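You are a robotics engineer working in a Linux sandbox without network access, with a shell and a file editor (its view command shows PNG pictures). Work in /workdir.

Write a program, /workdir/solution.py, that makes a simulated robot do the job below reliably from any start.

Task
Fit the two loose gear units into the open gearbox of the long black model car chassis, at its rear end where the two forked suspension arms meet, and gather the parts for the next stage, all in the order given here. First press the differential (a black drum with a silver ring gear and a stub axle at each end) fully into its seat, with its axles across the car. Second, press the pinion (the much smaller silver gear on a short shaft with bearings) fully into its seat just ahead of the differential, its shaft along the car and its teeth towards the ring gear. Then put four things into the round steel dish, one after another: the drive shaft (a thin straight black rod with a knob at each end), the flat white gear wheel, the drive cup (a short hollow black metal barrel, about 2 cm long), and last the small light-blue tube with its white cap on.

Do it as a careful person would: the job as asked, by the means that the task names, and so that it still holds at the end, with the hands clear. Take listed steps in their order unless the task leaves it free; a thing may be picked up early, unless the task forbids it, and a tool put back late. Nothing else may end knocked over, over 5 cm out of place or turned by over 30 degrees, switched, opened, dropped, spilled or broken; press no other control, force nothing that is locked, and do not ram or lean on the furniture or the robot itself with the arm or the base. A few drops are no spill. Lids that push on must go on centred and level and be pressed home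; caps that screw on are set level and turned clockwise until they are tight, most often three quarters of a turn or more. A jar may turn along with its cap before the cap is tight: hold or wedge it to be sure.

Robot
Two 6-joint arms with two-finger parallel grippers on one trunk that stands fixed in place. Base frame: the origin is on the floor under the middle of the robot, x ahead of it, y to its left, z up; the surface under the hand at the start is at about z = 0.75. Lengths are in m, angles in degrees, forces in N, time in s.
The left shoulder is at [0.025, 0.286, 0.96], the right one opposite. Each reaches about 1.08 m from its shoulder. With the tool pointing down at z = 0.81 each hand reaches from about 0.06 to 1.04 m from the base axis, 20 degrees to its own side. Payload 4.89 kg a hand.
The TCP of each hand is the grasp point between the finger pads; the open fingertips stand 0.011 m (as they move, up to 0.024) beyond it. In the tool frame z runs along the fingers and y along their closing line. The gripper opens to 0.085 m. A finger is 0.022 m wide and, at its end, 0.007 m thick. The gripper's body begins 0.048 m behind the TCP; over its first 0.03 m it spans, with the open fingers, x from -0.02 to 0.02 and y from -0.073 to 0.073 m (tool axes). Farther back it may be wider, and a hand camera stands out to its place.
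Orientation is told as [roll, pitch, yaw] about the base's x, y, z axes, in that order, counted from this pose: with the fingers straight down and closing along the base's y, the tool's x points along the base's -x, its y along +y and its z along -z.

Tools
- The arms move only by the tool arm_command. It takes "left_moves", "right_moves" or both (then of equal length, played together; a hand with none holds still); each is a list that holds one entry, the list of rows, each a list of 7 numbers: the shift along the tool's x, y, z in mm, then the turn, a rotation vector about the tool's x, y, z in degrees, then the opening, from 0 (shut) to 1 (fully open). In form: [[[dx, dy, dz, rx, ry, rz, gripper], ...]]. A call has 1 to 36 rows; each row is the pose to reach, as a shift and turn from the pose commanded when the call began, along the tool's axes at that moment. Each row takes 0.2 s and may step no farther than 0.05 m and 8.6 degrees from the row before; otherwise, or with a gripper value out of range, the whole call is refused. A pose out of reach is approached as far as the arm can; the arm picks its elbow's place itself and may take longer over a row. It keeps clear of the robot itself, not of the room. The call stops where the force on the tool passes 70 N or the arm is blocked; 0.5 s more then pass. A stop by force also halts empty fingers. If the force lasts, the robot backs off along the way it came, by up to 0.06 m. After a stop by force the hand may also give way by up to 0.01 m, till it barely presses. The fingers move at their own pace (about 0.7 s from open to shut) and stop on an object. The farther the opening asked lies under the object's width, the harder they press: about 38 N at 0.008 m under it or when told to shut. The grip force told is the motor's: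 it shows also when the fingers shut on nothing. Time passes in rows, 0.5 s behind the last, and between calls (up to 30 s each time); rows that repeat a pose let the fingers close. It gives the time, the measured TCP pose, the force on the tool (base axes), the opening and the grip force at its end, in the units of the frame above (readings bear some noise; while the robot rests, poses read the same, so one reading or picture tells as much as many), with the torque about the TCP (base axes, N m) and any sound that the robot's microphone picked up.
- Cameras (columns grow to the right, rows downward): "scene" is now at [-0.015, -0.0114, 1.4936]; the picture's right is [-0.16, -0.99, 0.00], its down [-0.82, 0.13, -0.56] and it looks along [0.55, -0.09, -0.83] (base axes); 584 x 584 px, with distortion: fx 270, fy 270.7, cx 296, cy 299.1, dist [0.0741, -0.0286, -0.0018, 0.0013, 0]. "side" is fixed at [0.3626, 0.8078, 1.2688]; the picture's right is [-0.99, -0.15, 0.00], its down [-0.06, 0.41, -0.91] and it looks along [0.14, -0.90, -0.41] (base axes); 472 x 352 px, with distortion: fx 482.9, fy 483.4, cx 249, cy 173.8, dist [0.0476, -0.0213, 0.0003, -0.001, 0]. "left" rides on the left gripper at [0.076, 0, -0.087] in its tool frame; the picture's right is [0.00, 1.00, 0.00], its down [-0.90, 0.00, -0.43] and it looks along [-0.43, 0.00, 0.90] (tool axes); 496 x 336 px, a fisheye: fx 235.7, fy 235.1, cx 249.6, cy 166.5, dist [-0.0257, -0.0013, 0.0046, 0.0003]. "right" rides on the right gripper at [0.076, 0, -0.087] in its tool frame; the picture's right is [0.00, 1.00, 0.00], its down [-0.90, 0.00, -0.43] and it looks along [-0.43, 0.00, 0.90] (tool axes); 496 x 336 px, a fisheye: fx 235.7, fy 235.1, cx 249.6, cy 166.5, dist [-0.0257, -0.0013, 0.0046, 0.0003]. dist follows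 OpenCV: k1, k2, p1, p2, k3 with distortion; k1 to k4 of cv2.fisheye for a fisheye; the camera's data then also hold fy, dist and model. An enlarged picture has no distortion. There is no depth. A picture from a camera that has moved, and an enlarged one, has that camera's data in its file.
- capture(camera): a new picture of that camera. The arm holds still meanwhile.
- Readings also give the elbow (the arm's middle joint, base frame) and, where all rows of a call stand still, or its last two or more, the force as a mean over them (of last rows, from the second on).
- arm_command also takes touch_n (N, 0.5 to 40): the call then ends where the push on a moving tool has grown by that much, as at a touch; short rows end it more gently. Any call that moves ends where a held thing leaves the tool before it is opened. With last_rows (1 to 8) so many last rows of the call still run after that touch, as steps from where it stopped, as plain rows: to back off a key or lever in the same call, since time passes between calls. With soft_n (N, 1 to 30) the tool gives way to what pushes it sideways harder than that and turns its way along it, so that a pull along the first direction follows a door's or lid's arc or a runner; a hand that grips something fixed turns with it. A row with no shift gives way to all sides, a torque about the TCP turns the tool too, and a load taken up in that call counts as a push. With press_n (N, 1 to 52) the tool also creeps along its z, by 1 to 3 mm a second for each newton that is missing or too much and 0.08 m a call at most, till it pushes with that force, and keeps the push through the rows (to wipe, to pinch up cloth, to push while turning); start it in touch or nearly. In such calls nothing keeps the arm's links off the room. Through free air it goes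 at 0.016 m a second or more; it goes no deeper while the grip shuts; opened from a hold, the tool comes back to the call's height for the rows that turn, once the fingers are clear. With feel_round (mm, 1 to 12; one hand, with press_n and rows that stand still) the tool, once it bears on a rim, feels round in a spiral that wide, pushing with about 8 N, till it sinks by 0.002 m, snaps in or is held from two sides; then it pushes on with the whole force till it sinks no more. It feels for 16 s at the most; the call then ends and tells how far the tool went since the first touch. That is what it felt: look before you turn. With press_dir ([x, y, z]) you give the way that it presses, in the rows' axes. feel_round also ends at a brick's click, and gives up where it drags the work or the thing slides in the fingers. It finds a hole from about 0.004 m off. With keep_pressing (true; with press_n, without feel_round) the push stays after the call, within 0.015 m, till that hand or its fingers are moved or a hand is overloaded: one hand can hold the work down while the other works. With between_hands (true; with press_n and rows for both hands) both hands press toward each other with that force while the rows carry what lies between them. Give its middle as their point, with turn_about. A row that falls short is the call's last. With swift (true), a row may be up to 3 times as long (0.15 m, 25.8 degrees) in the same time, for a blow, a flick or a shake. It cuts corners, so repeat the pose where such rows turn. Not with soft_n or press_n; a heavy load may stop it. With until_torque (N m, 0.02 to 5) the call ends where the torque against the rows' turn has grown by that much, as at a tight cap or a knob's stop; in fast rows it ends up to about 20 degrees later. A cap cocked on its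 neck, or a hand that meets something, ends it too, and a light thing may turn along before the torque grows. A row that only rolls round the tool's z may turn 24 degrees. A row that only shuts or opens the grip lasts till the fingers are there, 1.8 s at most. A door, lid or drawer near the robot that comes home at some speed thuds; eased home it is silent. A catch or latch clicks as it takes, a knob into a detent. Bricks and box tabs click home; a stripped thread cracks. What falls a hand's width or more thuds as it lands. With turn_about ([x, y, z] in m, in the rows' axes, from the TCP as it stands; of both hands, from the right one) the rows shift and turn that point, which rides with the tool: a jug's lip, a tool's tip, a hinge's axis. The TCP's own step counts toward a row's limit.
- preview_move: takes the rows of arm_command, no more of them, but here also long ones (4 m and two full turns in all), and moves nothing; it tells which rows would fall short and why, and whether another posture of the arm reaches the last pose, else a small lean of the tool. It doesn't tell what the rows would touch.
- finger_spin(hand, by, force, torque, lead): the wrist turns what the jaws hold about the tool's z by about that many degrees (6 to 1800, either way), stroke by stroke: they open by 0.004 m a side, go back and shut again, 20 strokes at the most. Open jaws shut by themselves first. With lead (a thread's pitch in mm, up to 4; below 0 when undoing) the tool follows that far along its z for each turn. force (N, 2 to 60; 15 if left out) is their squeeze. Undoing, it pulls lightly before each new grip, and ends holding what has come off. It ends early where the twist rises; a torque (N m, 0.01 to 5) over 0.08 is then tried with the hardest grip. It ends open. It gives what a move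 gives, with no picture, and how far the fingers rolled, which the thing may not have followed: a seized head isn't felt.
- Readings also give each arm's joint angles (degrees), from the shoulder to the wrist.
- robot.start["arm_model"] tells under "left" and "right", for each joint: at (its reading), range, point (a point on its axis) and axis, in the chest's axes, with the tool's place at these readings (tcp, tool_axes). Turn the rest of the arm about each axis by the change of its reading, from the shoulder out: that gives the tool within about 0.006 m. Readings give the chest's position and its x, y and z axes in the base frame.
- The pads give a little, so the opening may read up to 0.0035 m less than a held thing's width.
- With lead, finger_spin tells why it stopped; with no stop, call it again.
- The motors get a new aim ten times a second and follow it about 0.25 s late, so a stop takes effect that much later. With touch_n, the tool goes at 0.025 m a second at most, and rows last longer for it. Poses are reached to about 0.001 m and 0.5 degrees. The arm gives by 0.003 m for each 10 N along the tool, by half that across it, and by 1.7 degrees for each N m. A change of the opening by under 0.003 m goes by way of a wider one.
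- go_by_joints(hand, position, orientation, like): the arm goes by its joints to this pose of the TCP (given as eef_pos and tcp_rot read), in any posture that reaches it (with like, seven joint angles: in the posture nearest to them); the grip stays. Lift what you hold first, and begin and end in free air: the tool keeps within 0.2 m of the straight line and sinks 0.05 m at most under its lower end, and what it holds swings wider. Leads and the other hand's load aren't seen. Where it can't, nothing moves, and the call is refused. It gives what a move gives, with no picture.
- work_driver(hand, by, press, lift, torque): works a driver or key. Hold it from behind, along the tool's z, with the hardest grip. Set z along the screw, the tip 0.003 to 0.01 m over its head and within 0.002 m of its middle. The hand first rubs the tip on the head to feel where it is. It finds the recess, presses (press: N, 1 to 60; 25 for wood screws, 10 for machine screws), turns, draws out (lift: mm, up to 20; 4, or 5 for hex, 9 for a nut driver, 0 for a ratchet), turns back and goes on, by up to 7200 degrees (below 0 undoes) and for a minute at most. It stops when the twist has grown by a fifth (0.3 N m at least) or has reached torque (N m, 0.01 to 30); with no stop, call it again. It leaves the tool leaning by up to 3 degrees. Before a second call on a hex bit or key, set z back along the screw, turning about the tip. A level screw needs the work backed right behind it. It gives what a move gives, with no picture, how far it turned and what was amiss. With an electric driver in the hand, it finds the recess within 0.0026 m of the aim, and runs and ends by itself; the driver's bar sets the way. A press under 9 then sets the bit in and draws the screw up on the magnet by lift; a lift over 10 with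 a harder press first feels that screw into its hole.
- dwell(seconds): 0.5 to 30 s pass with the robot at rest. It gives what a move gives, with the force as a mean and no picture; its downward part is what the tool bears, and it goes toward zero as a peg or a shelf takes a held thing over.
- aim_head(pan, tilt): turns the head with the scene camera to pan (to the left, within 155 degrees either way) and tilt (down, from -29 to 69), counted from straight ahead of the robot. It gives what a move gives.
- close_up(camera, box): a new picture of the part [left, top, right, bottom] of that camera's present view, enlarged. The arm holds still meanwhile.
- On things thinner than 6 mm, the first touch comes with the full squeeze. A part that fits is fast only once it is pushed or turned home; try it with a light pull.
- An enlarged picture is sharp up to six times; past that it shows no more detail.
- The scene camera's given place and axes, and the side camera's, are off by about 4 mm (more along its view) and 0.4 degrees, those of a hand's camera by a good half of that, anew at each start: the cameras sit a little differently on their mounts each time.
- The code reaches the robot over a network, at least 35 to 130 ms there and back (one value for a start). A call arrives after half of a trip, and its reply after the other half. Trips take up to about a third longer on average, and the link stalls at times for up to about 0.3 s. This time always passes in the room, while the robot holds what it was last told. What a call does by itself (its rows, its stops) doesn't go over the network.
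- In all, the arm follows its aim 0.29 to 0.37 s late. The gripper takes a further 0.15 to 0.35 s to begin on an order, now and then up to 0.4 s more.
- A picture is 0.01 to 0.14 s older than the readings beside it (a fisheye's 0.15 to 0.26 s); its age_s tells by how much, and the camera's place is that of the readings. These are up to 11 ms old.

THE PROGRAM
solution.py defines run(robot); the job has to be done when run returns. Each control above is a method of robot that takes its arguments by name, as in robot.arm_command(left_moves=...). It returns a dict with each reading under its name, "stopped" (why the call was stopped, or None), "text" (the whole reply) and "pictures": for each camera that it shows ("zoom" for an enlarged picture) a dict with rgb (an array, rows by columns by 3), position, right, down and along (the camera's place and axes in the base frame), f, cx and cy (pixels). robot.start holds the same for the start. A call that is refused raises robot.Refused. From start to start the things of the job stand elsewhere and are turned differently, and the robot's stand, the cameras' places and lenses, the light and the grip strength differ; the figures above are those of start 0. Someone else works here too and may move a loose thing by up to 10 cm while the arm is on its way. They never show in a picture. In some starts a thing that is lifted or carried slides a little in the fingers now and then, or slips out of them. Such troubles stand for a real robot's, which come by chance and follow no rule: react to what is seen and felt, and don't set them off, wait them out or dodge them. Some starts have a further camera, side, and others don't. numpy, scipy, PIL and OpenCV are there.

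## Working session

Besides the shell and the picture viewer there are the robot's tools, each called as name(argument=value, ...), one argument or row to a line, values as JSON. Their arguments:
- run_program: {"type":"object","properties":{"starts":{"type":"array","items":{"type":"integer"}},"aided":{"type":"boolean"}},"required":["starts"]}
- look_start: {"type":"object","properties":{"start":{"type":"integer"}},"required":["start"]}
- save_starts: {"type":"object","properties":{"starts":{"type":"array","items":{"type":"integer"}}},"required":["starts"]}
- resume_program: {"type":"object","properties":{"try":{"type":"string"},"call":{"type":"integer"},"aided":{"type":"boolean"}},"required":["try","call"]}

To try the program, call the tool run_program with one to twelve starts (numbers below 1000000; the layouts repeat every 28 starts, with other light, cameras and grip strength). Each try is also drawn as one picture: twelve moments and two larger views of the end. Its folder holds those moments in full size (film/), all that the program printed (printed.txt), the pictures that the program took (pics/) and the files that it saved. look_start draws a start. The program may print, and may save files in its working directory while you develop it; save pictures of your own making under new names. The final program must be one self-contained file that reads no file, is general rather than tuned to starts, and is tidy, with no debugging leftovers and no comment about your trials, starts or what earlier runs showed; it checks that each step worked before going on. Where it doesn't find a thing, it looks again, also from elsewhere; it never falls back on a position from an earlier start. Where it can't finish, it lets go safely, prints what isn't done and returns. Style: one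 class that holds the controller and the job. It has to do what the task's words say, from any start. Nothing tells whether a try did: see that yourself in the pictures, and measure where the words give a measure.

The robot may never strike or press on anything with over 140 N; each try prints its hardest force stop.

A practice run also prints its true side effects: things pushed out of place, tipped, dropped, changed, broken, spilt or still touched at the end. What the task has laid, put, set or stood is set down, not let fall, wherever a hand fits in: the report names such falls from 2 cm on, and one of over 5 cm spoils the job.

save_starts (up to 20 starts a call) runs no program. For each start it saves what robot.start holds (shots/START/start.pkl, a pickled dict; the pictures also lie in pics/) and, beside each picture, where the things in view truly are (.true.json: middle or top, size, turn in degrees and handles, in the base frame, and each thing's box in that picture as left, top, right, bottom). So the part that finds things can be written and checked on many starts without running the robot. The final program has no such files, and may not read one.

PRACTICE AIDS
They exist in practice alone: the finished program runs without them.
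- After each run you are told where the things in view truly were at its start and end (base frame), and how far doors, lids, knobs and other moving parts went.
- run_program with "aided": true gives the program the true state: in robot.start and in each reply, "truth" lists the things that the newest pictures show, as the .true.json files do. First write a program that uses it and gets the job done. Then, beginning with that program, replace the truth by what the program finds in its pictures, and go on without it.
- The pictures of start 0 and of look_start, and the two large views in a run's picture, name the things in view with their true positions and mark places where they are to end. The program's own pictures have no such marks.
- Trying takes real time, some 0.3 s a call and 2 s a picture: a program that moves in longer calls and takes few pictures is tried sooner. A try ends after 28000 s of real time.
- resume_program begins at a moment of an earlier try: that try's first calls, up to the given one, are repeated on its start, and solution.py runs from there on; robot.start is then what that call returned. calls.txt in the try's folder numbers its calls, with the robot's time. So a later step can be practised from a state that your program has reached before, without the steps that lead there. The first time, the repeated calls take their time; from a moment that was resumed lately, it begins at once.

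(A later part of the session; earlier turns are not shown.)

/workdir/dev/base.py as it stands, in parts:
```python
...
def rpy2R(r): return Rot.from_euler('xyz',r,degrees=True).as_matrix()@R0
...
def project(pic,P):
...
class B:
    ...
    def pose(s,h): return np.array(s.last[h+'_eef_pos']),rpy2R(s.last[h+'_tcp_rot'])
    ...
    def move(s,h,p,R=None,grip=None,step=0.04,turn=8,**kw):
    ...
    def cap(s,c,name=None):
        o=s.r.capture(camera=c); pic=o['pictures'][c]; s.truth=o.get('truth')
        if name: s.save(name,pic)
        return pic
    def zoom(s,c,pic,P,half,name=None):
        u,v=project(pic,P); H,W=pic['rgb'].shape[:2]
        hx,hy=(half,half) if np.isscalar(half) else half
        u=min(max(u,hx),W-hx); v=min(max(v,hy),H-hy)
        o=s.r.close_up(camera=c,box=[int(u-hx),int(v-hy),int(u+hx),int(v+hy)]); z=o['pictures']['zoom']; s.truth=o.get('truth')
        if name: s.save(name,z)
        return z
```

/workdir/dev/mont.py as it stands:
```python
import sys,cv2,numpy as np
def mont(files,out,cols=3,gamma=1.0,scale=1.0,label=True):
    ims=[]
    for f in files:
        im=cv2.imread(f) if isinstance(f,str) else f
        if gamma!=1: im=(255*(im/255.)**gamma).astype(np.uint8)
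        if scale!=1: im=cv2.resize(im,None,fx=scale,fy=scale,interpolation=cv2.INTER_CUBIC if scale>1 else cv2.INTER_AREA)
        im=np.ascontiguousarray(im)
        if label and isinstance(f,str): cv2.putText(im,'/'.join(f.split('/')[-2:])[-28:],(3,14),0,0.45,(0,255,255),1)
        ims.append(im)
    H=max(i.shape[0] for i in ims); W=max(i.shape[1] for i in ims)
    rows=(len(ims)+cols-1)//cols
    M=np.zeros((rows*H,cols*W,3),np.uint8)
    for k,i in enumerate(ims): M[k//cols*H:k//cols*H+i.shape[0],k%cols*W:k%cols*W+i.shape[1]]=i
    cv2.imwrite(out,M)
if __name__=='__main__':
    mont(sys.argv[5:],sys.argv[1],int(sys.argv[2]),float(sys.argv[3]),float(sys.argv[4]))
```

run_program(
  starts=[0],
  aided=true,
)

```text
start 0: the program ran to its end; ended at 107 s after 110 calls; force stops 0; side effects: none; picture: runs/004_start0/film.png
truly, at the start (base frame, m): model car chassis middle [0.893, -0.221, 0.766], turned -179.0 degrees; drive shaft middle [0.475, -0.185, 0.753], turned -40.0 degrees; steel parts dish middle [0.486, -0.037, 0.76], turned 52.0 degrees; spur gear middle [0.379, -0.231, 0.752], turned 68.0 degrees; drive cup middle [0.804, 0.082, 0.756], turned 47.0 degrees; thread lock tube middle [0.729, 0.188, 0.756], turned 39.0 degrees; model rear wing middle [0.74, -0.45, 0.781], turned -6.0 degrees; gearbox cover middle [0.738, -0.232, 0.761], turned 176.0 degrees; wheel nut middle [0.565, -0.515, 0.78], turned -70.0 degrees; small screwdriver middle [0.635, 0.264, 0.758], turned 7.0 degrees; hub carrier middle [0.568, -0.514, 0.766], turned -70.0 degrees; white cap middle [0.71, 0.211, 0.758], turned 39.0 degrees; pinion shaft middle [0.6, 0.001, 0.756], turned to -0.0 degrees (shut 0.0, open 360.0); pinion in its bearings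 middle [0.6, 0.0, 0.756], turned 180.0 degrees; wheel nut middle [0.565, -0.56, 0.78], turned -120.0 degrees; 2 mm black hex key middle [0.7, 0.025, 0.751], turned -102.0 degrees
truly, at the end (base frame, m): model car chassis middle [0.893, -0.221, 0.766], turned -179.0 degrees; drive shaft middle [0.475, -0.185, 0.753], turned -40.0 degrees; steel parts dish middle [0.486, -0.037, 0.76], turned 52.0 degrees; spur gear middle [0.379, -0.231, 0.752], turned 68.0 degrees; drive cup middle [0.804, 0.082, 0.756], turned 47.0 degrees; thread lock tube middle [0.729, 0.188, 0.756], turned 39.0 degrees; right suspension arm middle [0.842, -0.031, 0.779], turned to -0.0 degrees (shut 0.0, open 22.0); left suspension arm middle [0.938, -0.031, 0.777], turned to -0.0 degrees (shut 0.0, open 22.0); 2 mm black hex key middle [0.7, 0.025, 0.751], turned -102.0 degrees; gearbox cover middle [0.738, -0.232, 0.761], turned 176.0 degrees; cocktail stick middle [0.773, 0.192, 0.751], turned -18.0 degrees; 3 mm silver hex key middle [0.612, 0.309, 0.751], turned -10.0 degrees; small screwdriver middle [0.635, 0.264, 0.758], turned 7.0 degrees; crown gear middle [0.617, -0.1, 0.765], turned to -0.0 degrees (shut 0.0, open 360.0); cocktail stick middle [0.835, 0.225, 0.751], turned -59.0 degrees; differential middle [0.614, -0.1, 0.764], turned 180.0 degrees
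truly, parts that move: pinion shaft turns from 0 (shut) to 360 (open) degrees: -0 at the start, -0 to -0 on the way, -0 at the end; parts scale tare button slides from 0 (shut) to 2 (open) mm: -0 at the start, -0 to -0 on the way, -0 at the end; crown gear turns from 0 (shut) to 360 (open) degrees: -0 at the start, -0 to -0 on the way, -0 at the end; right suspension arm turns from 0 (shut) to 22 (open) degrees: -0 at the start, -0 to -0 on the way, -0 at the end; left suspension arm turns from 0 (shut) to 22 (open) degrees: -0 at the start, -0 to -0 on the way, -0 at the end; grub screw turns from 0 (shut) to 400 (open) degrees: -0 at the start, -0 to -0 on the way, -0 at the end
about the tool's z of: [150.0, -190.0]"] None
g 0 [0.8921, -0.0337, 0.8426] [-0.1, -0.2, 0.1] [ 0.8928 -0.036   0.8414] [16.5, 79.7, 0.0, 3.2, 83.1, 90.2, 16.4] [ 0.001   0.0006 -0.0007] [-4.302e-01 -6.000e-04  9.027e-01] [1.e-04 1.e+00 8.e-04]
["right joints allow a turn about the tool's z of: [150.0, -190.0]"] None
g 1 [0.8698, -0.0384, 0.8386] [0.2, -19.7, 0.1] [ 0.8699 -0.036   0.8384] [18.2, 57.1, 0.0, 56.5, 132.4, 95.8, 17.1] [ 0.0011  0.001  -0.0009] [-0.4307 -0.001   0.9025] [-3.e-04  1.e+00  1.e-03]
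["right joints allow a turn about the tool's z of: [90.0, -250.0]"] None
g 2 [0.8861, -0.0284, 0.841] [0.2, -10.3, -60.4] [ 0.8856 -0.0284  0.8409] [19.6, 74.5, 0.0, 15.2, 91.7, 100.1, 79.8] [ 0.0012  0.0003 -0.001 ] [-4.316e-01 -5.000e-04  9.020e-01] [-1.000e-04  9.999e-01  6.000e-04]
["right joints allow a turn about the tool's z of: [40.0, -310.0]"] None
g 3 [0.8822, -0.0488, 0.8387] [-0.1, 9.8, -119.8] [ 0.8828 -0.0484  0.8399] [13.8, 62.7, 0.0, 40.4, 109.9, 82.9, 134.0] [ 0.0002  0.0005 -0.0009] [-0.4311  0.0018  0.9024] [ 9.000e-04  9.999e-01 -1.500e-03]
["right joints allow a turn about the tool's z of: [150.0, -190.0]"] None
g 4 [0.8653, -0.0353, 0.8655] [0.1, -9.8, -0.1] [ 0.8638 -0.036   0.8653] [17.7, 59.1, 0.0, 44.2, 112.7, 92.8, 17.5] [ 0.0013  0.0007 -0.0009] [-4.298e-01 -2.000e-04  9.029e-01] [1.e-03 1.e+00 7.e-04]
["right joints allow a turn about the tool's z of: [220.0, -130.0]"] None
g 5 [0.8856, -0.044, 0.8414] [-0.1, -10.2, 59.9] [ 0.8856 -0.0436  0.8409] [14.0, 63.4, 0.0, 38.9, 109.4, 82.8, -45.4] [ 0.001   0.001  -0.0009] [-4.288e-01  6.000e-04  9.034e-01] [ 8.0000e-04  1.0001e+00 -3.0000e-04]
["right joints allow a turn about the tool's z of: [270.0, -70.0]"] None
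g 6 [0.8884, -0.0337, 0.8417] [0.2, -0.1, 120.0] [ 0.8886 -0.0336  0.8414] [16.6, 77.1, 0.0, 8.7, 85.5, 89.9, -103.5] [ 0.0008  0.0012 -0.0011] [-4.301e-01  3.000e-04  9.029e-01] [ 2.0000e-04  1.0001e+00 -2.0000e-04]
["right joints allow a turn about the tool's z of: [330.0, -10.0]"] None
g 7 [0.8587, -0.0354, 0.8336] [0.2, 25.2, -180.0] [ 0.8594 -0.036   0.834 ] [19.3, 55.3, 0.0, 63.7, 142.9, 98.2, -162.5] [ 0.0007  0.0004 -0.0013] [-4.294e-01  3.000e-04  9.031e-01] [1.3e-03 1.0e+00 2.0e-04]
["right joints allow a turn about the tool's z of: [330.0, -10.0]"] None
g 8 [0.8762, -0.0357, 0.8394] [-0.2, 9.9, -180.0] [ 0.8757 -0.036   0.8399] [17.4, 62.1, 0.0, 42.4, 114.0, 92.7, -162.8] [ 0.0004  0.0007 -0.0005] [-4.294e-01  8.000e-04  9.031e-01] [ 5.e-04  1.e+00 -7.e-04]
```

```bash
cd /workdir; R=runs/004_start0; head -14 $R/printed.txt; python3 dev/mont.py v/a.png 3 0.5 1 $R/g?z.png;  python3 dev/mont.py v/b.png 4 0.8 0.75 $R/d?z.png $R/p?z.png
```

```text
d 0 [0.6152, -0.0982, 0.8303] [0.0, 0.0, 0.0] [ 0.6148 -0.1     0.8304] [18.1, 31.9, 0.0, 97.5, 129.3, 90.0, 18.1] [ 0.0008  0.001  -0.0008] [-0.4305 -0.0012  0.9025] [-4.0e-04  1.0e+00  1.1e-03]
d 1 [0.642, -0.1012, 0.8226] [0.2, 25.4, 0.1] [ 0.6431 -0.1     0.8228] [14.7, 45.4, 0.0, 71.1, 91.9, 83.6, 13.2] [ 0.0013  0.0004 -0.0011] [-4.303e-01 -9.000e-04  9.027e-01] [4.0e-04 1.0e+00 1.1e-03]
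d 2 [0.6039, -0.1166, 0.8754] [0.0, 0.1, 60.0] [ 0.6026 -0.1162  0.8756] [16.8, 26.1, 0.0, 98.8, 124.8, 90.1, -43.2] [ 0.0009  0.0011 -0.0007] [-0.4295 -0.0011  0.9031] [-8.e-04  1.e+00  8.e-04]
d 3 [0.6103, -0.098, 0.8308] [0.2, 0.0, 120.0] [ 0.6106 -0.0976  0.8304] [18.2, 31.4, 0.0, 98.1, 129.3, 90.0, -101.8] [ 0.0003  0.001  -0.001 ] [-4.299e-01 -1.000e-04  9.029e-01] [-1.e-04  1.e+00  1.e-04]
d 4 [0.6138, -0.1028, 0.8305] [0.0, 0.0, -60.1] [ 0.6134 -0.1024  0.8304] [17.7, 31.5, 0.0, 98.1, 129.6, 90.0, 77.8] [ 0.0009  0.0005 -0.0009] [-0.4311  0.      0.9023] [-4.e-04  1.e+00 -1.e-04]
d 5 [0.6124, -0.131, 0.8229] [0.4, 25.4, -89.8] [ 0.612  -0.1311  0.8228] [5.2, 29.2, 0.0, 109.6, 141.6, 64.7, 95.8] [ 0.0006  0.0003 -0.0009] [-4.310e-01  7.000e-04  9.024e-01] [-1.e-04  1.e+00 -8.e-04]
d 6 [0.6106, -0.1028, 0.8319] [-0.3, 0.0, -120.1] [ 0.6106 -0.1024  0.8304] [17.7, 31.1, 0.0, 98.4, 129.4, 89.8, 137.8] [ 0.0007  0.0004 -0.0011] [-0.431   0.0013  0.9023] [ 3.0e-04  1.0e+00 -1.3e-03]
p 0 [0.6021, 0.0008, 0.821] [-0.3, -0.1, -0.2] [0.6028 0.     0.8224] [26.7, 37.6, 0.0, 89.1, 126.6, 90.3, 26.8] [ 0.001   0.0007 -0.001 ] [-4.302e-01 -3.000e-04  9.028e-01] [5.e-04 1.e+00 6.e-04]
p 1 [0.6319, -0.0008, 0.8149] [0.2, 25.6, 0.4] [0.6311 0.     0.8148] [22.1, 51.3, 0.0, 61.5, 88.9, 80.6, 19.7] [ 0.001   0.0008 -0.0008] [-4.305e-01 -9.000e-04  9.026e-01] [2.0e-04 1.0e+00 1.1e-03]
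p 2 [0.5893, -0.0166, 0.8673] [-0.1, 0.0, 59.8] [ 0.5906 -0.0162  0.8676] [25.7, 31.6, 0.0, 91.3, 122.9, 90.1, -34.0] [ 0.0009  0.0009 -0.0008] [-4.288e-01 -4.000e-04  9.034e-01] [-7.e-04  1.e+00  3.e-04]
p 3 [0.5996, 0.0033, 0.8221] [0.1, -0.1, 120.0] [0.5986 0.0024 0.8224] [26.8, 37.4, 0.0, 89.1, 126.4, 89.9, -93.2] [ 0.0008  0.001  -0.001 ] [-4.294e-01  7.000e-04  9.031e-01] [ 6.e-04  1.e+00 -5.e-04]
p 4 [0.6012, -0.0023, 0.8229] [0.0, -0.2, -59.6] [ 0.6014 -0.0024  0.8224] [26.4, 37.1, 0.0, 89.6, 126.6, 90.2, 86.0] [ 0.0013  0.0006 -0.001 ] [-4.306e-01 -9.000e-04  9.026e-01] [1.e-04 1.e+00 1.e-03]
p 5 [0.6004, -0.0311, 0.8151] [-0.1, 25.4, -90.2] [ 0.6    -0.0311  0.8148] [15.1, 33.7, 0.0, 104.5, 145.2, 65.5, 106.9] [ 0.0008  0.0004 -0.0012] [-4.314e-01 -3.000e-04  9.022e-01] [-3.e-04  1.e+00  2.e-04]
p 6 [0.5985, -0.0019, 0.823] [0.0, 0.2, -119.8] [ 0.5986 -0.0024  0.8224] [26.4, 36.8, 0.0, 90.2, 127.1, 89.9, 146.2] [ 0.0003  0.0002 -0.0009] [-4.312e-01  6.000e-04  9.022e-01] [-1.e-04  1.e+00 -7.e-04]
```

View /workdir/v/a.png

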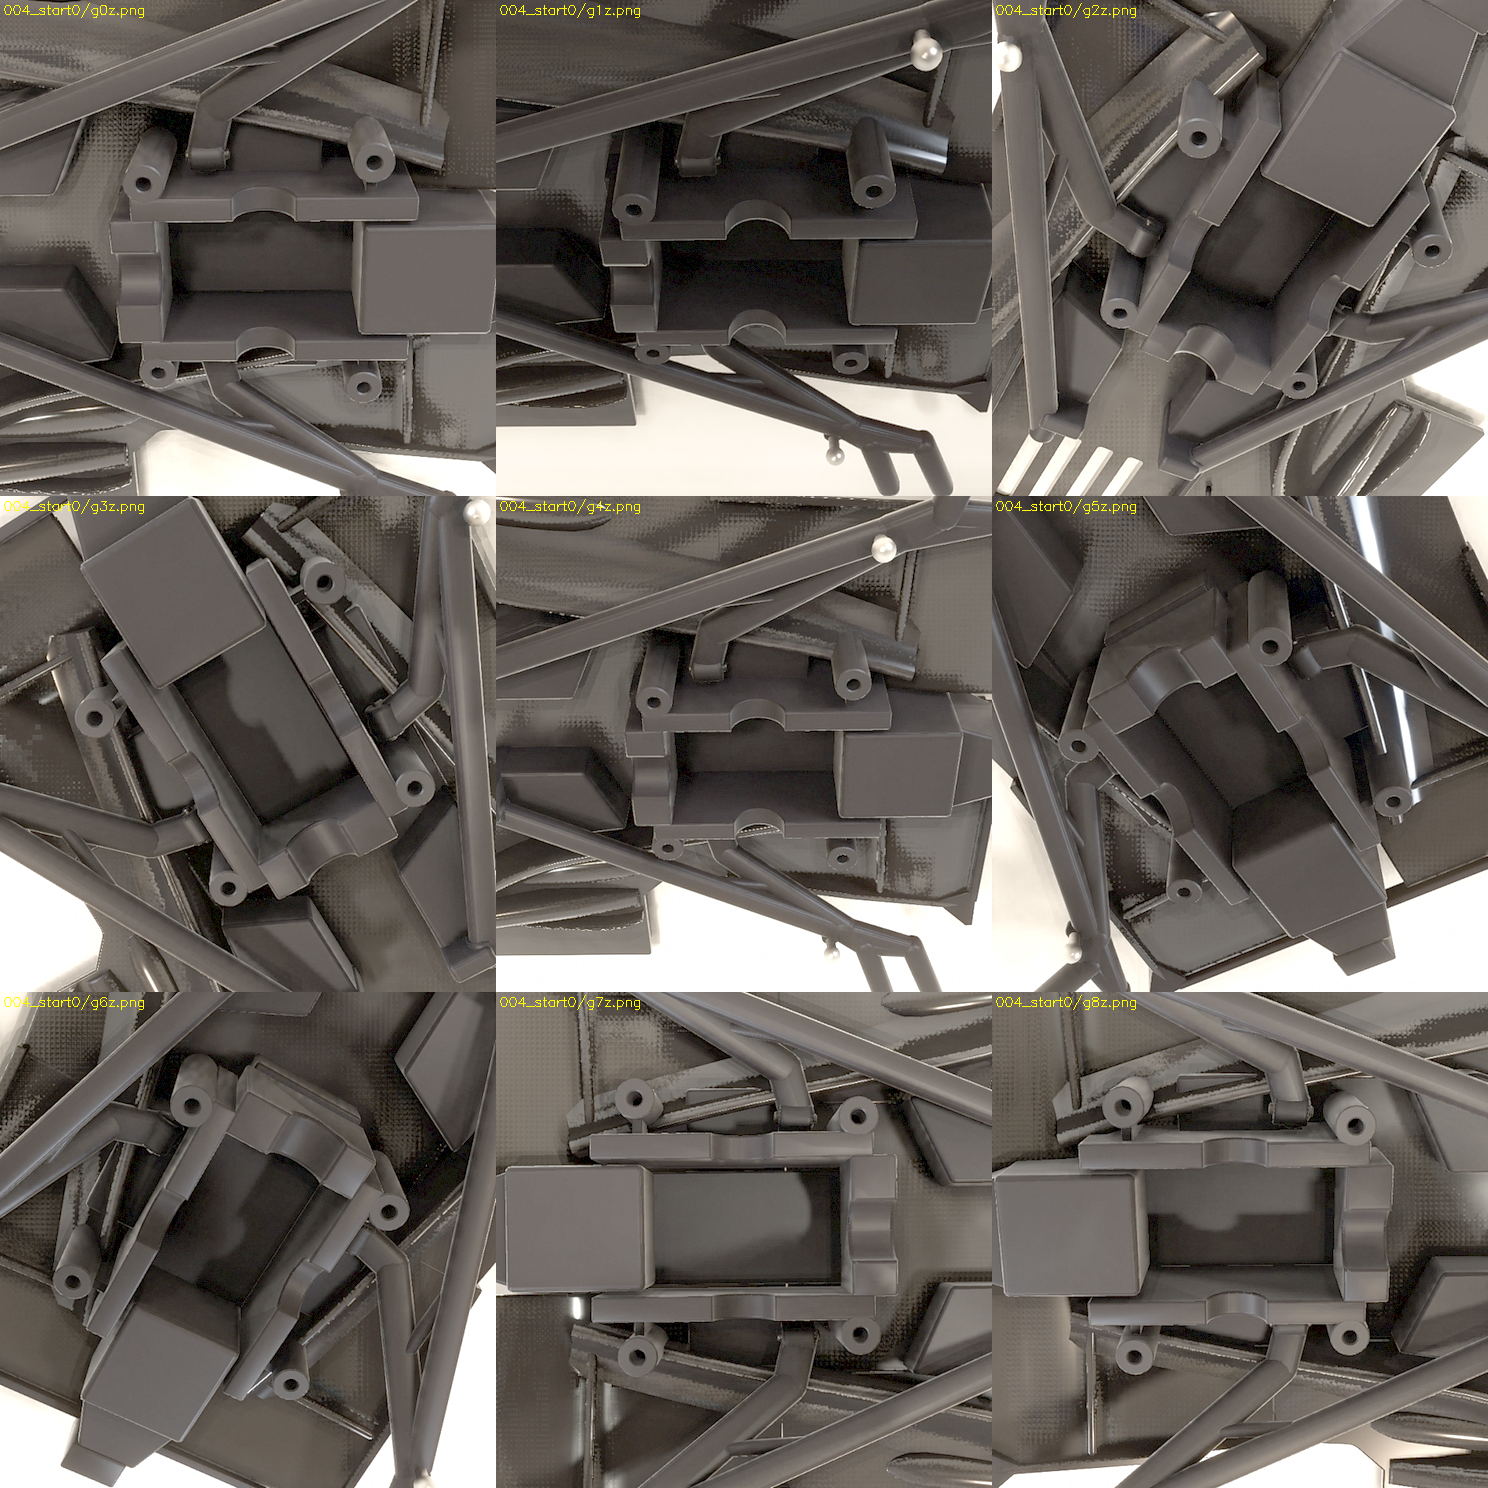

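View /workdir/v/b.png

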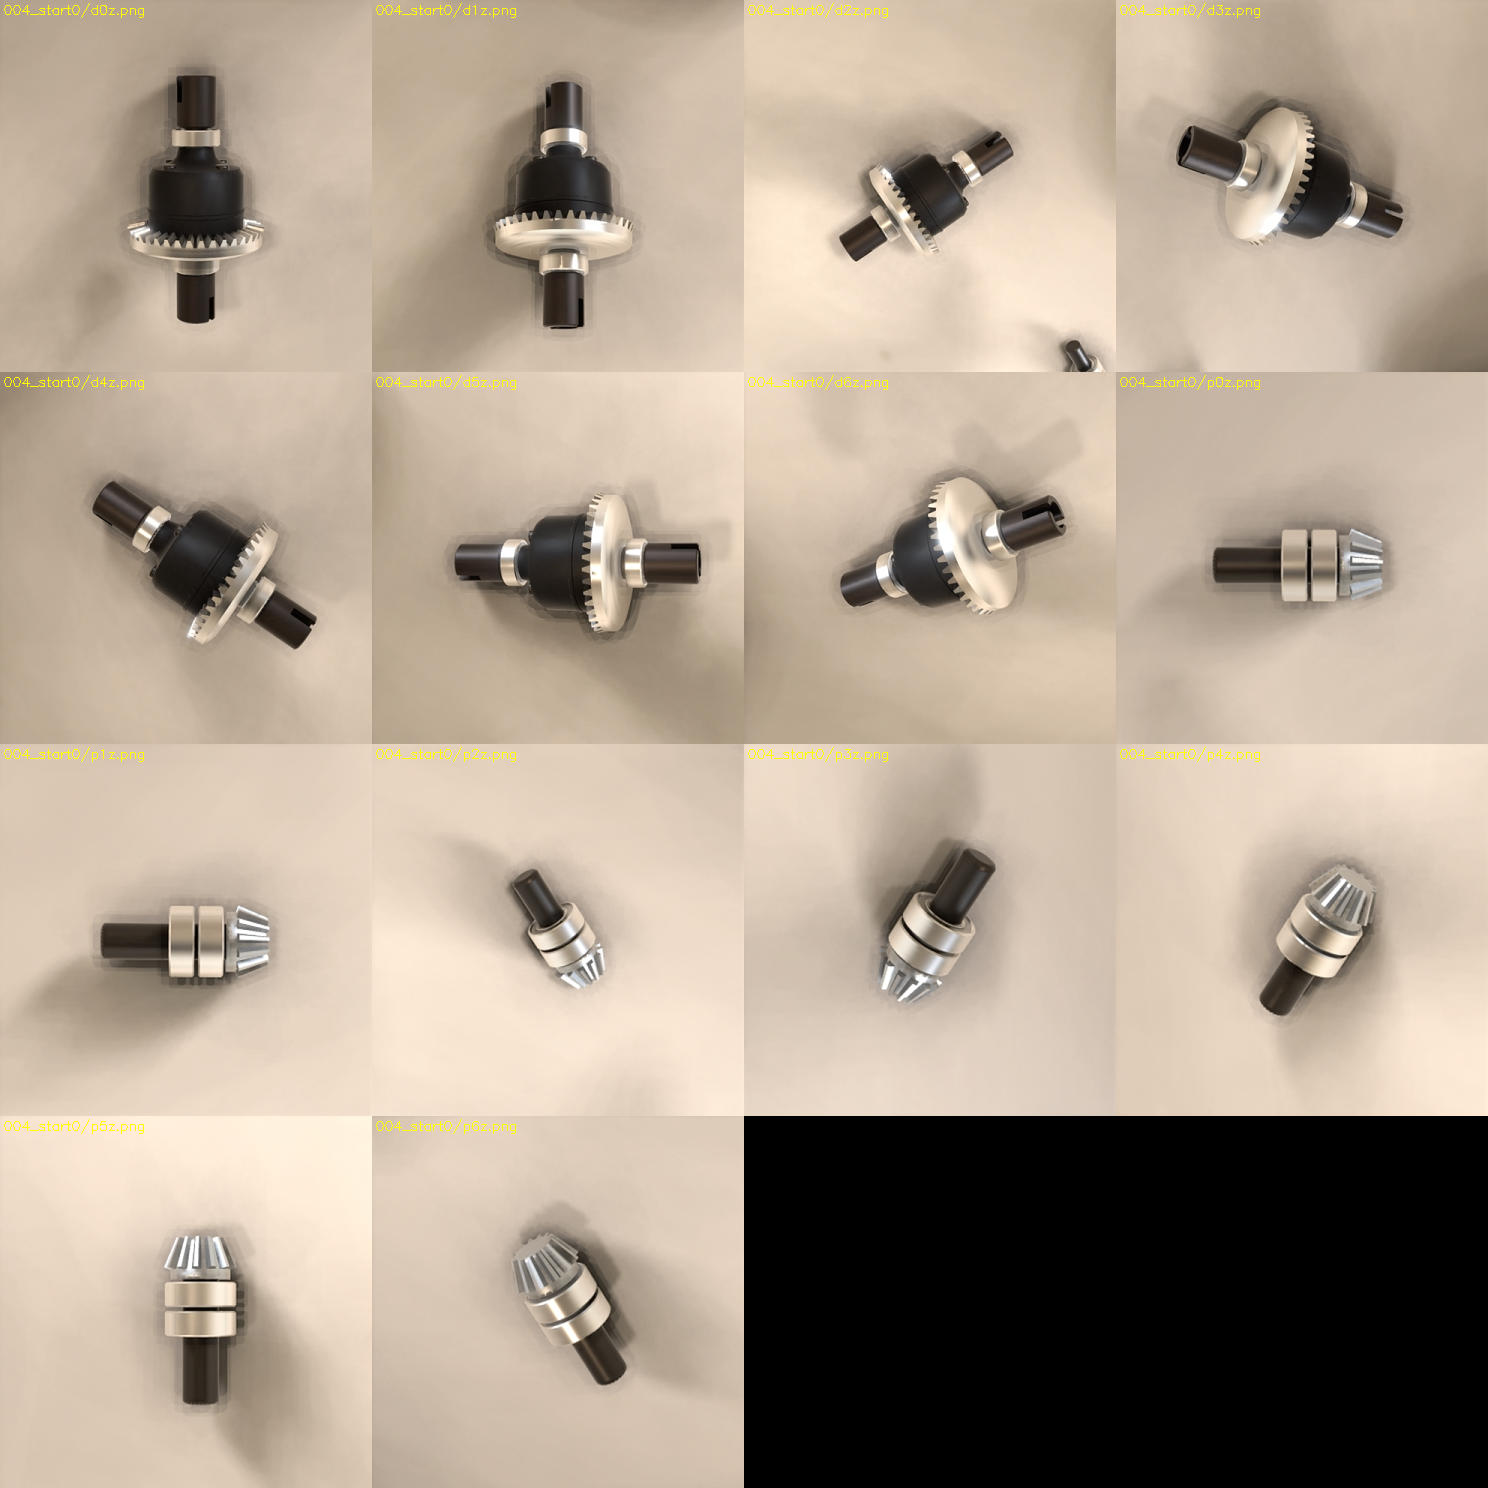

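```bash
cd /workdir; cat > dev/ba.py <<'E'
import sys; sys.path.insert(0,'dev')
from base import *
from scipy.optimize import least_squares
np.set_printoptions(precision=4,suppress=True,linewidth=200)
D='runs/004_start0/'
# order: near-front, near-rear, far-front, far-rear
obs={0:[(143,184),(374,162),(158,372),(363,387)],
1:[(633,210),(874,191),(653,352),(851,362)],
2:[(1119,312),(1198,136),(1299,386),(1432,249)],
3:[(414,787),(324,581),(229,889),(95,718)],
4:[(653,701),(853,684),(667,848),(843,858)],
5:[(1270,646),(1394,802),(1078,745),(1184,891)],
6:[(388,1212),(291,1384),(191,1105),(71,1282)],
7:[(860,1335),(638,1357),(859,1116),(637,1099)],
8:[(1349,1336),(1135,1357),(1354,1125),(1124,1107)]}
def centroid(g,u,v):
    for it in range(3):
        x0,y0=int(round(u)),int(round(v)); r=11
        P=g[y0-r:y0+r+1,x0-r:x0+r+1]; Y,X=np.mgrid[-r:r+1,-r:r+1]; d=np.hypot(X+x0-u,Y+y0-v)
        ring=np.median(P[(d>9)&(d<11)]); lo=np.percentile(P[d<5],80)
        w=np.clip((ring*0.9-P)/(ring*0.9-max(lo,ring*0.6)),0,1)*(d<10.5)
        u=x0+(w*X).sum()/w.sum(); v=y0+(w*Y).sum()/w.sum()
    return u,v,np.sqrt(w.sum()/np.pi)
V=[]
for i,o in obs.items():
    d=pickle.load(open(D+f'g{i}z.pkl','rb')); g=d['pic']['rgb'].astype(float).mean(2)
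    uv=np.array([centroid(g,u%496,v%496) for u,v in o]); print(i,uv[:,2],g[int(uv[0,1])+12,int(uv[0,0])],g[int(uv[0,1]),int(uv[0,0])])
    V.append((d,uv[:,:2]))
CAM=np.array([0.076,0,-0.087]); a=np.arctan2(0.4305,0.9026)
RC=np.array([[0,1,0],[-np.cos(a),0,-np.sin(a)],[-np.sin(a),0,np.cos(a)]]).T
def cam(d,m,mode):
    p=dict(d['pic'])
    if mode=='tcp':
        R=rpy2R(d['read']['right_tcp_rot']); t=np.array(d['read']['right_eef_pos'])
    else:
        Rc=np.array([p['right'],p['down'],p['along']]).T
        R=RB.T@Rc@RC.T; t=p['position']-TB-R@CAM
    Rc=R@Rot.from_rotvec(m[3:6]).as_matrix()@RC
    p.update(position=t+R@(CAM+m[:3]),right=Rc[:,0],down=Rc[:,1],along=Rc[:,2])
    return p
import glob
A=[];bb=[];A2=[];b2=[]
for f in glob.glob(D+'*z.pkl'):
    d=pickle.load(open(f,'rb')); p=d['pic']; R=rpy2R(d['read']['right_tcp_rot']); t=np.array(d['read']['right_eef_pos'])
    A.append(np.hstack([np.eye(3),R])); bb.append(p['position']-t)
    Rc=np.array([p['right'],p['down'],p['along']]).T
    b2.append(Rot.from_matrix(Rc@(R@RC).T).as_rotvec())
A=np.vstack(A); bb=np.concatenate(bb); b2=np.concatenate(b2)
x=np.linalg.lstsq(A,bb,rcond=None)[0]; print('bias, nominal',x*1000,(A@x-bb).std()*1000); TB=x[:3]; CAM=x[3:]
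x=np.linalg.lstsq(A,b2,rcond=None)[0]; print('rot bias, nominal',np.degrees(x),np.degrees((A@x-b2).std())); RB=Rot.from_rotvec(x[:3]).as_matrix()
for mode in('tcp','cam'):
    def res(x): return np.concatenate([(project(cam(d,x,mode),x[6:].reshape(4,3))-uv).ravel() for d,uv in V])
    x0=np.r_[np.zeros(6),np.array([[.87,-.06,.78],[.87,0,.78],[.91,-.06,.78],[.91,0,.78]]).ravel()]
    r=least_squares(res,x0,x_scale=0.001); print(mode,r.fun.std(),r.x[:3]*1000,np.degrees(r.x[3:6])); print(r.x[6:].reshape(4,3)*1000)
    print('sd',np.sqrt(np.diag(np.linalg.inv(r.jac.T@r.jac)))*r.fun.std()*1000)
M=r.x[:6]; PTS=r.x[6:].reshape(4,3)
def load(n): return cam(pickle.load(open(D+n+'.pkl','rb')),M,'cam')
def tri(o):
    f=lambda P: np.concatenate([project(load(n),P)-np.array(uv) for n,uv in o])
    r=least_squares(f,[.8,0,.76],x_scale=.001); return r.x,r.fun.std()
E
python3 dev/ba.py
```

```text
0 [7.9378 8.2861 6.7661 6.5402] 48.666666666666664 1.3333333333333333
1 [7.2381 7.4629 5.5311 5.4397] 20.666666666666668 1.6666666666666667
2 [6.8098 8.1615 6.0025 7.1143] 64.33333333333333 1.3333333333333333
3 [8.0546 8.986  7.7758 8.6467] 54.0 1.6666666666666667
4 [6.4903 6.66   5.3456 5.1119] 42.0 2.3333333333333335
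5 [8.2738 6.8385 7.2899 6.0896] 35.666666666666664 3.3333333333333335
6 [8.6164 7.3676 9.0767 7.9478] 53.0 1.0
7 [8.3491 8.6386 8.5104 8.3676] 43.0 0.0
8 [8.1696 8.0449 9.0908 8.9516] 72.0 2.0
bias, nominal [  0.7702   0.6989  -0.9494  75.6461   0.0178 -87.0496] 0.17969132039523905
rot bias, nominal [-0.0573 -0.0115  0.0359 -0.005   0.021   0.0275] 0.027753887234263218
tcp 45.486919257710525 [ -37409.4002  139356.6911 -187146.447 ] [27.7876 16.9668 55.2959]
[[-35352.9392  -7923.0559  -5628.0925]
 [  9983.3916  39439.7865    158.5882]
 [ -7755.8671 -42016.7752  18005.0329]
 [ 38304.6868  -1455.8361  27340.3745]]
sd [11861009.0838 44269099.2182 59495720.7434      171.1408      201.5191      521.3953 11512149.7229  2504996.2124  2033857.1054  2889358.7547 12540352.7031   195845.3969  2745962.2126 13335063.2177
  5473142.1534 11885619.3222   450837.6933  8438714.7096]
cam 45.50369617062497 [-1620673.211   6053072.3217 -8146612.2806] [27.7478 16.9757 55.2781]
[[-1574365.5368  -343407.7403  -278599.0594]
 [  396359.4949  1715730.3541   -26003.5542]
 [ -375116.1694 -1824554.4867   749330.5402]
 [ 1626571.6139   -60908.233   1156507.698 ]]
sd [2.2602e+10 8.4421e+10 1.1362e+11 1.7136e+02 2.0119e+02 5.2096e+02 2.1970e+10 4.7889e+09 3.8964e+09 5.5156e+09 2.3929e+10 3.7346e+08 5.2441e+09 2.5446e+10 1.0440e+10 2.2673e+10 8.4894e+08 1.6119e+10]
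```

```bash
cd /workdir; sed -i 's/^3:.*/3:[(229,889),(95,718),(414,787),(324,581)],/' dev/ba.py; python3 dev/ba.py
```

```text
0 [7.9378 8.2861 6.7661 6.5402] 48.666666666666664 1.3333333333333333
1 [7.2381 7.4629 5.5311 5.4397] 20.666666666666668 1.6666666666666667
2 [6.8098 8.1615 6.0025 7.1143] 64.33333333333333 1.3333333333333333
3 [7.7758 8.6467 8.0546 8.986 ] 55.666666666666664 1.3333333333333333
4 [6.4903 6.66   5.3456 5.1119] 42.0 2.3333333333333335
5 [8.2738 6.8385 7.2899 6.0896] 35.666666666666664 3.3333333333333335
6 [8.6164 7.3676 9.0767 7.9478] 53.0 1.0
7 [8.3491 8.6386 8.5104 8.3676] 43.0 0.0
8 [8.1696 8.0449 9.0908 8.9516] 72.0 2.0
bias, nominal [  0.7702   0.6989  -0.9494  75.6461   0.0178 -87.0496] 0.17969132039523905
rot bias, nominal [-0.0573 -0.0115  0.0359 -0.005   0.021   0.0275] 0.027753887234263218
tcp 0.5481002104971782 [ 3.3621 -1.0301 -5.5336] [ 0.2147  0.145  -0.6397]
[[871.4148 -58.6703 781.7346]
 [866.3303 -14.1707 781.5874]
 [915.0225 -57.6966 781.5905]
 [918.0754 -12.949  781.4829]]
sd [0.9276 0.3936 1.7985 1.7522 1.6274 5.3266 0.2426 0.2772 0.1595 0.3012 0.2659 0.1597 0.3158 0.28   0.1603 0.3383 0.3141 0.1624]
cam 0.4954778529034763 [ 1.9415 -0.1691 -2.6745] [ 0.2169  0.0787 -0.0411]
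[[871.5223 -58.0434 781.9657]
 [866.9925 -14.3823 781.9223]
 [914.2565 -57.5361 781.8789]
 [917.695  -13.7313 781.8653]]
sd [0.8221 0.3434 1.593  1.5836 1.4602 4.774  0.2155 0.2445 0.1409 0.2655 0.2365 0.1411 0.2784 0.2489 0.1417 0.3007 0.2763 0.1435]
```

```bash
cd /workdir; cat > dev/e3.py <<'E'
CAM=np.array([0.076,0,-0.087]); AL=np.array([-0.4305,0,0.9026])
def view(P,R,dist):
    return np.asarray(P)-R@(CAM+AL*dist)
def run(robot):
    b=B(robot)
    G=np.array([0.8925,-0.036,0.782])
    b.move('left',[0.5,0.35,1.0])
    h='right'
    b.move(h,[0.75,-0.1,0.9],rpy2R([0,0,0]))
    # G in the tool frame
    for i,(yaw,pitch,q) in enumerate([(0,0,(-0.05,0,0.12)),(0,0,(-0.02,0.06,0.1)),(0,-10,(-0.03,-0.06,0.12)),(0,-15,(0.04,0,0.06)),(0,-15,(0.03,0.05,0.06)),(0,-20,(0.02,-0.04,0.06)),(0,-10,(0,0,0.04)),
         (90,0,(0.04,0.03,0.05)),(90,0,(-0.03,0.03,0.1)),(179,10,(0.06,0,0.05)),(179,10,(0.05,0.04,0.05)),(179,10,(0.03,-0.05,0.1)),(90,-20,(0,0.02,0.06)),(0,-45,(0,0,0.1)),(-90,0,(0.0,-0.04,0.06)),(-90,20,(0.0,-0.02,0.06))]):
        R=rpy2R([0,pitch,yaw])
        o=b.move(h,G-R@np.array(q),R)
        print(i,[l for l in o['text'].split('\n') if 'reach' in l],o['stopped'])
        b.last=robot.dwell(seconds=0.5)
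        p=b.cap(h,f'g{i}')
        z=b.zoom(h,p,G,int(11/np.linalg.norm(G-p['position'])),f'g{i}z')
    b.move(h,[0.75,-0.1,0.9],rpy2R([0,0,0]))
    b.move(h,[0.6,-0.25,0.79],rpy2R([0,0,0]))
    side=b.cap('side')
    for g in(1,0.8,0.6,0.45,0.3,0.15,0):
        b.move(h,[0.6,-0.25,0.782],rpy2R([0,0,0]),grip=g)
        b.last=robot.dwell(seconds=1)
        p=b.cap(h,f'f{int(g*100)}')
        z=b.zoom(h,p,b.pose(h)[0]+[0,0,-0.01],40+g*90,f'f{int(g*100)}z')
        o=b.move(h,[0.6,-0.25,0.755],step=0.001,touch_n=3)
        o=b.last=robot.dwell(seconds=0.5)
        print(g,o[h+'_width'],o[h+'_eef_pos'],o[h+'_wrist_force'],o[h+'_finger_force'])
        if g in(1,0.3,0): b.zoom('side',side,b.pose(h)[0]+[0,0,0.04],45,f's{int(g*100)}')
    print(o['text'])
    b.move(h,[0.6,-0.25,0.85],rpy2R([0,0,0]))
E
cat dev/base.py dev/e3.py > solution.py
```

```text
(no output)
```

run_program(
  starts=[0],
  aided=true,
)

```text
start 0: the program ran to its end; ended at 114 s after 115 calls; force stops 0; side effects: none; picture: runs/005_start0/film.png
truly, at the start (base frame, m): model car chassis middle [0.893, -0.221, 0.766], turned -179.0 degrees; drive shaft middle [0.475, -0.185, 0.753], turned -40.0 degrees; steel parts dish middle [0.486, -0.037, 0.76], turned 52.0 degrees; spur gear middle [0.379, -0.231, 0.752], turned 68.0 degrees; drive cup middle [0.804, 0.082, 0.756], turned 47.0 degrees; thread lock tube middle [0.729, 0.188, 0.756], turned 39.0 degrees; model rear wing middle [0.74, -0.45, 0.781], turned -6.0 degrees; gearbox cover middle [0.738, -0.232, 0.761], turned 176.0 degrees; wheel nut middle [0.565, -0.515, 0.78], turned -70.0 degrees; small screwdriver middle [0.635, 0.264, 0.758], turned 7.0 degrees; hub carrier middle [0.568, -0.514, 0.766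], turned -70.0 degrees; white cap middle [0.71, 0.211, 0.758], turned 39.0 degrees; pinion shaft middle [0.6, 0.001, 0.756], turned to -0.0 degrees (shut 0.0, open 360.0); pinion in its bearings middle [0.6, 0.0, 0.756], turned 180.0 degrees; wheel nut middle [0.565, -0.56, 0.78], turned -120.0 degrees; 2 mm black hex key middle [0.7, 0.025, 0.751], turned -102.0 degrees
truly, at the end (base frame, m): model car chassis middle [0.893, -0.221, 0.766], turned -179.0 degrees; drive shaft middle [0.475, -0.185, 0.753], turned -40.0 degrees; steel parts dish middle [0.486, -0.037, 0.76], turned 52.0 degrees; spur gear middle [0.379, -0.231, 0.752], turned 68.0 degrees; drive cup middle [0.804, 0.082, 0.756], turned 47.0 degrees; thread lock tube middle [0.729, 0.188, 0.756], turned 39.0 degrees; gearbox cover middle [0.738, -0.232, 0.761], turned 176.0 degrees; crown gear middle [0.617, -0.1, 0.765], turned to -0.0 degrees (shut 0.0, open 360.0); differential middle [0.614, -0.1, 0.764], turned 180.0 degrees; steel washer middle [0.473, -0.06, 0.755], turned 92.0 degrees; model rear wing middle [0.74, -0.45, 0.781], turned -6.0 degrees; pinion in its bearings middle [0.6, 0.0, 0.756], turned 180.0 degrees; pinion shaft middle [0.6, 0.001, 0.756], turned to -0.0 degrees (shut 0.0, open 360.0); steel washer middle [0.458, -0.044, 0.755], turned 52.0 degrees; 3 mm silver hex key middle [0.612, 0.309, 0.751], turned -10.0 degrees; small screwdriver middle [0.635, 0.264, 0.758], turned 7.0 degrees
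truly, parts that move: pinion shaft turns from 0 (shut) to 360 (open) degrees: -0 at the start, -0 to -0 on the way, -0 at the end; parts scale tare button slides from 0 (shut) to 2 (open) mm: -0 at the start, -0 to -0 on the way, -0 at the end; right suspension arm turns from 0 (shut) to 22 (open) degrees: -0 at the start, -0 to -0 on the way, -0 at the end; crown gear turns from 0 (shut) to 360 (open) degrees: -0 at the start, -0 to -0 on the way, -0 at the end; left suspension arm turns from 0 (shut) to 22 (open) degrees: -0 at the start, -0 to -0 on the way, -0 at the end; grub screw turns from 0 (shut) to 400 (open) degrees: -0 at the start, -0 to -0 on the way, -0 at the end
0 [] None
1 [] None
2 [] None
3 [] None
4 [] None
5 [] None
6 [] None
7 ['right hand out of reach, approached as far as the arm can: row 8 (row 8: joint 3 at its end (1 is at the shoulder); short by 0.005 m and 7.0 degrees)'] None
8 ['right hand out of reach, approached as far as the arm can: row 1 (row 1: joint 3 at its end (1 is at the shoulder); short by 0.007 m and 3.0 degrees)'] None
9 [] None
10 [] None
11 [] None
12 [] None
13 [] None
14 ['right hand out of reach, approached as far as the arm can: row 12 (row 12: joint 3 at its end (1 is at the shoulder); short by 0.011 m and 9.0 degrees)'] None
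15 [] None
1 0.0852 [0.5998, -0.2493, 0.7608] [-0.2, -0.4, 0.3] 0.0
0.8 0.0684 [0.6003, -0.2503, 0.7666] [-0.1, 0.2, 0.5] 0.3
0.6 0.0511 [0.6002, -0.2499, 0.7706] [0.4, 0.0, 0.2] 0.0
0.45 0.0385 [0.5997, -0.2496, 0.7725] [0.4, -0.3, -0.7] 0.1
0.3 0.0252 [0.5991, -0.2499, 0.774] [-0.4, 0.5, 0.4] 0.0
0.15 0.0125 [0.6008, -0.2505, 0.7742] [0.1, 0.3, 0.2] 0.1
0 0.0 [0.6002, -0.2504, 0.7737] [-0.2, 0.4, -0.3] 27.9
time: 112.8
left_eef_pos: [0.5025, 0.349, 0.9995]
left_tcp_rot: [0.0, 0.0, 0.0]
left_wrist_force: [0.0, 0.7, -0.7]
left_mean force: [0.24, -0.17, 0.04]
left_wrist_torque: [-0.03, 0.02, 0.02]
left_width: 0.0851
left_finger_force: 0.0
left_joint angles: [-8.3, -5.1, 0.0, 116.3, 111.2, 90.0, -8.3]
left_elbow: [0.0251, 0.4085, 1.3832]
right_eef_pos: [0.6002, -0.2504, 0.7737]
right_tcp_rot: [0.0, 0.0, -0.1]
right_wrist_force: [-0.2, 0.4, -0.3]
right_mean force: [-0.01, 0.22, -0.14]
right_wrist_torque: [-0.01, 0.02, 0.0]
right_width: 0.0
right_finger_force: 27.9
right_joint angles: [3.8, 30.0, 0.0, 112.7, 142.7, 90.0, 3.8]
right_elbow: [0.273, -0.4002, 1.3263]
chest position: [-0.0001, -0.0002, 0.96]
chest axes: [[1.0, 0.0, 0.0], [0.0, 1.0, 0.0], [0.0, 0.0, 1.0]]
head pan, tilt: [-9.2, 55.9]
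```

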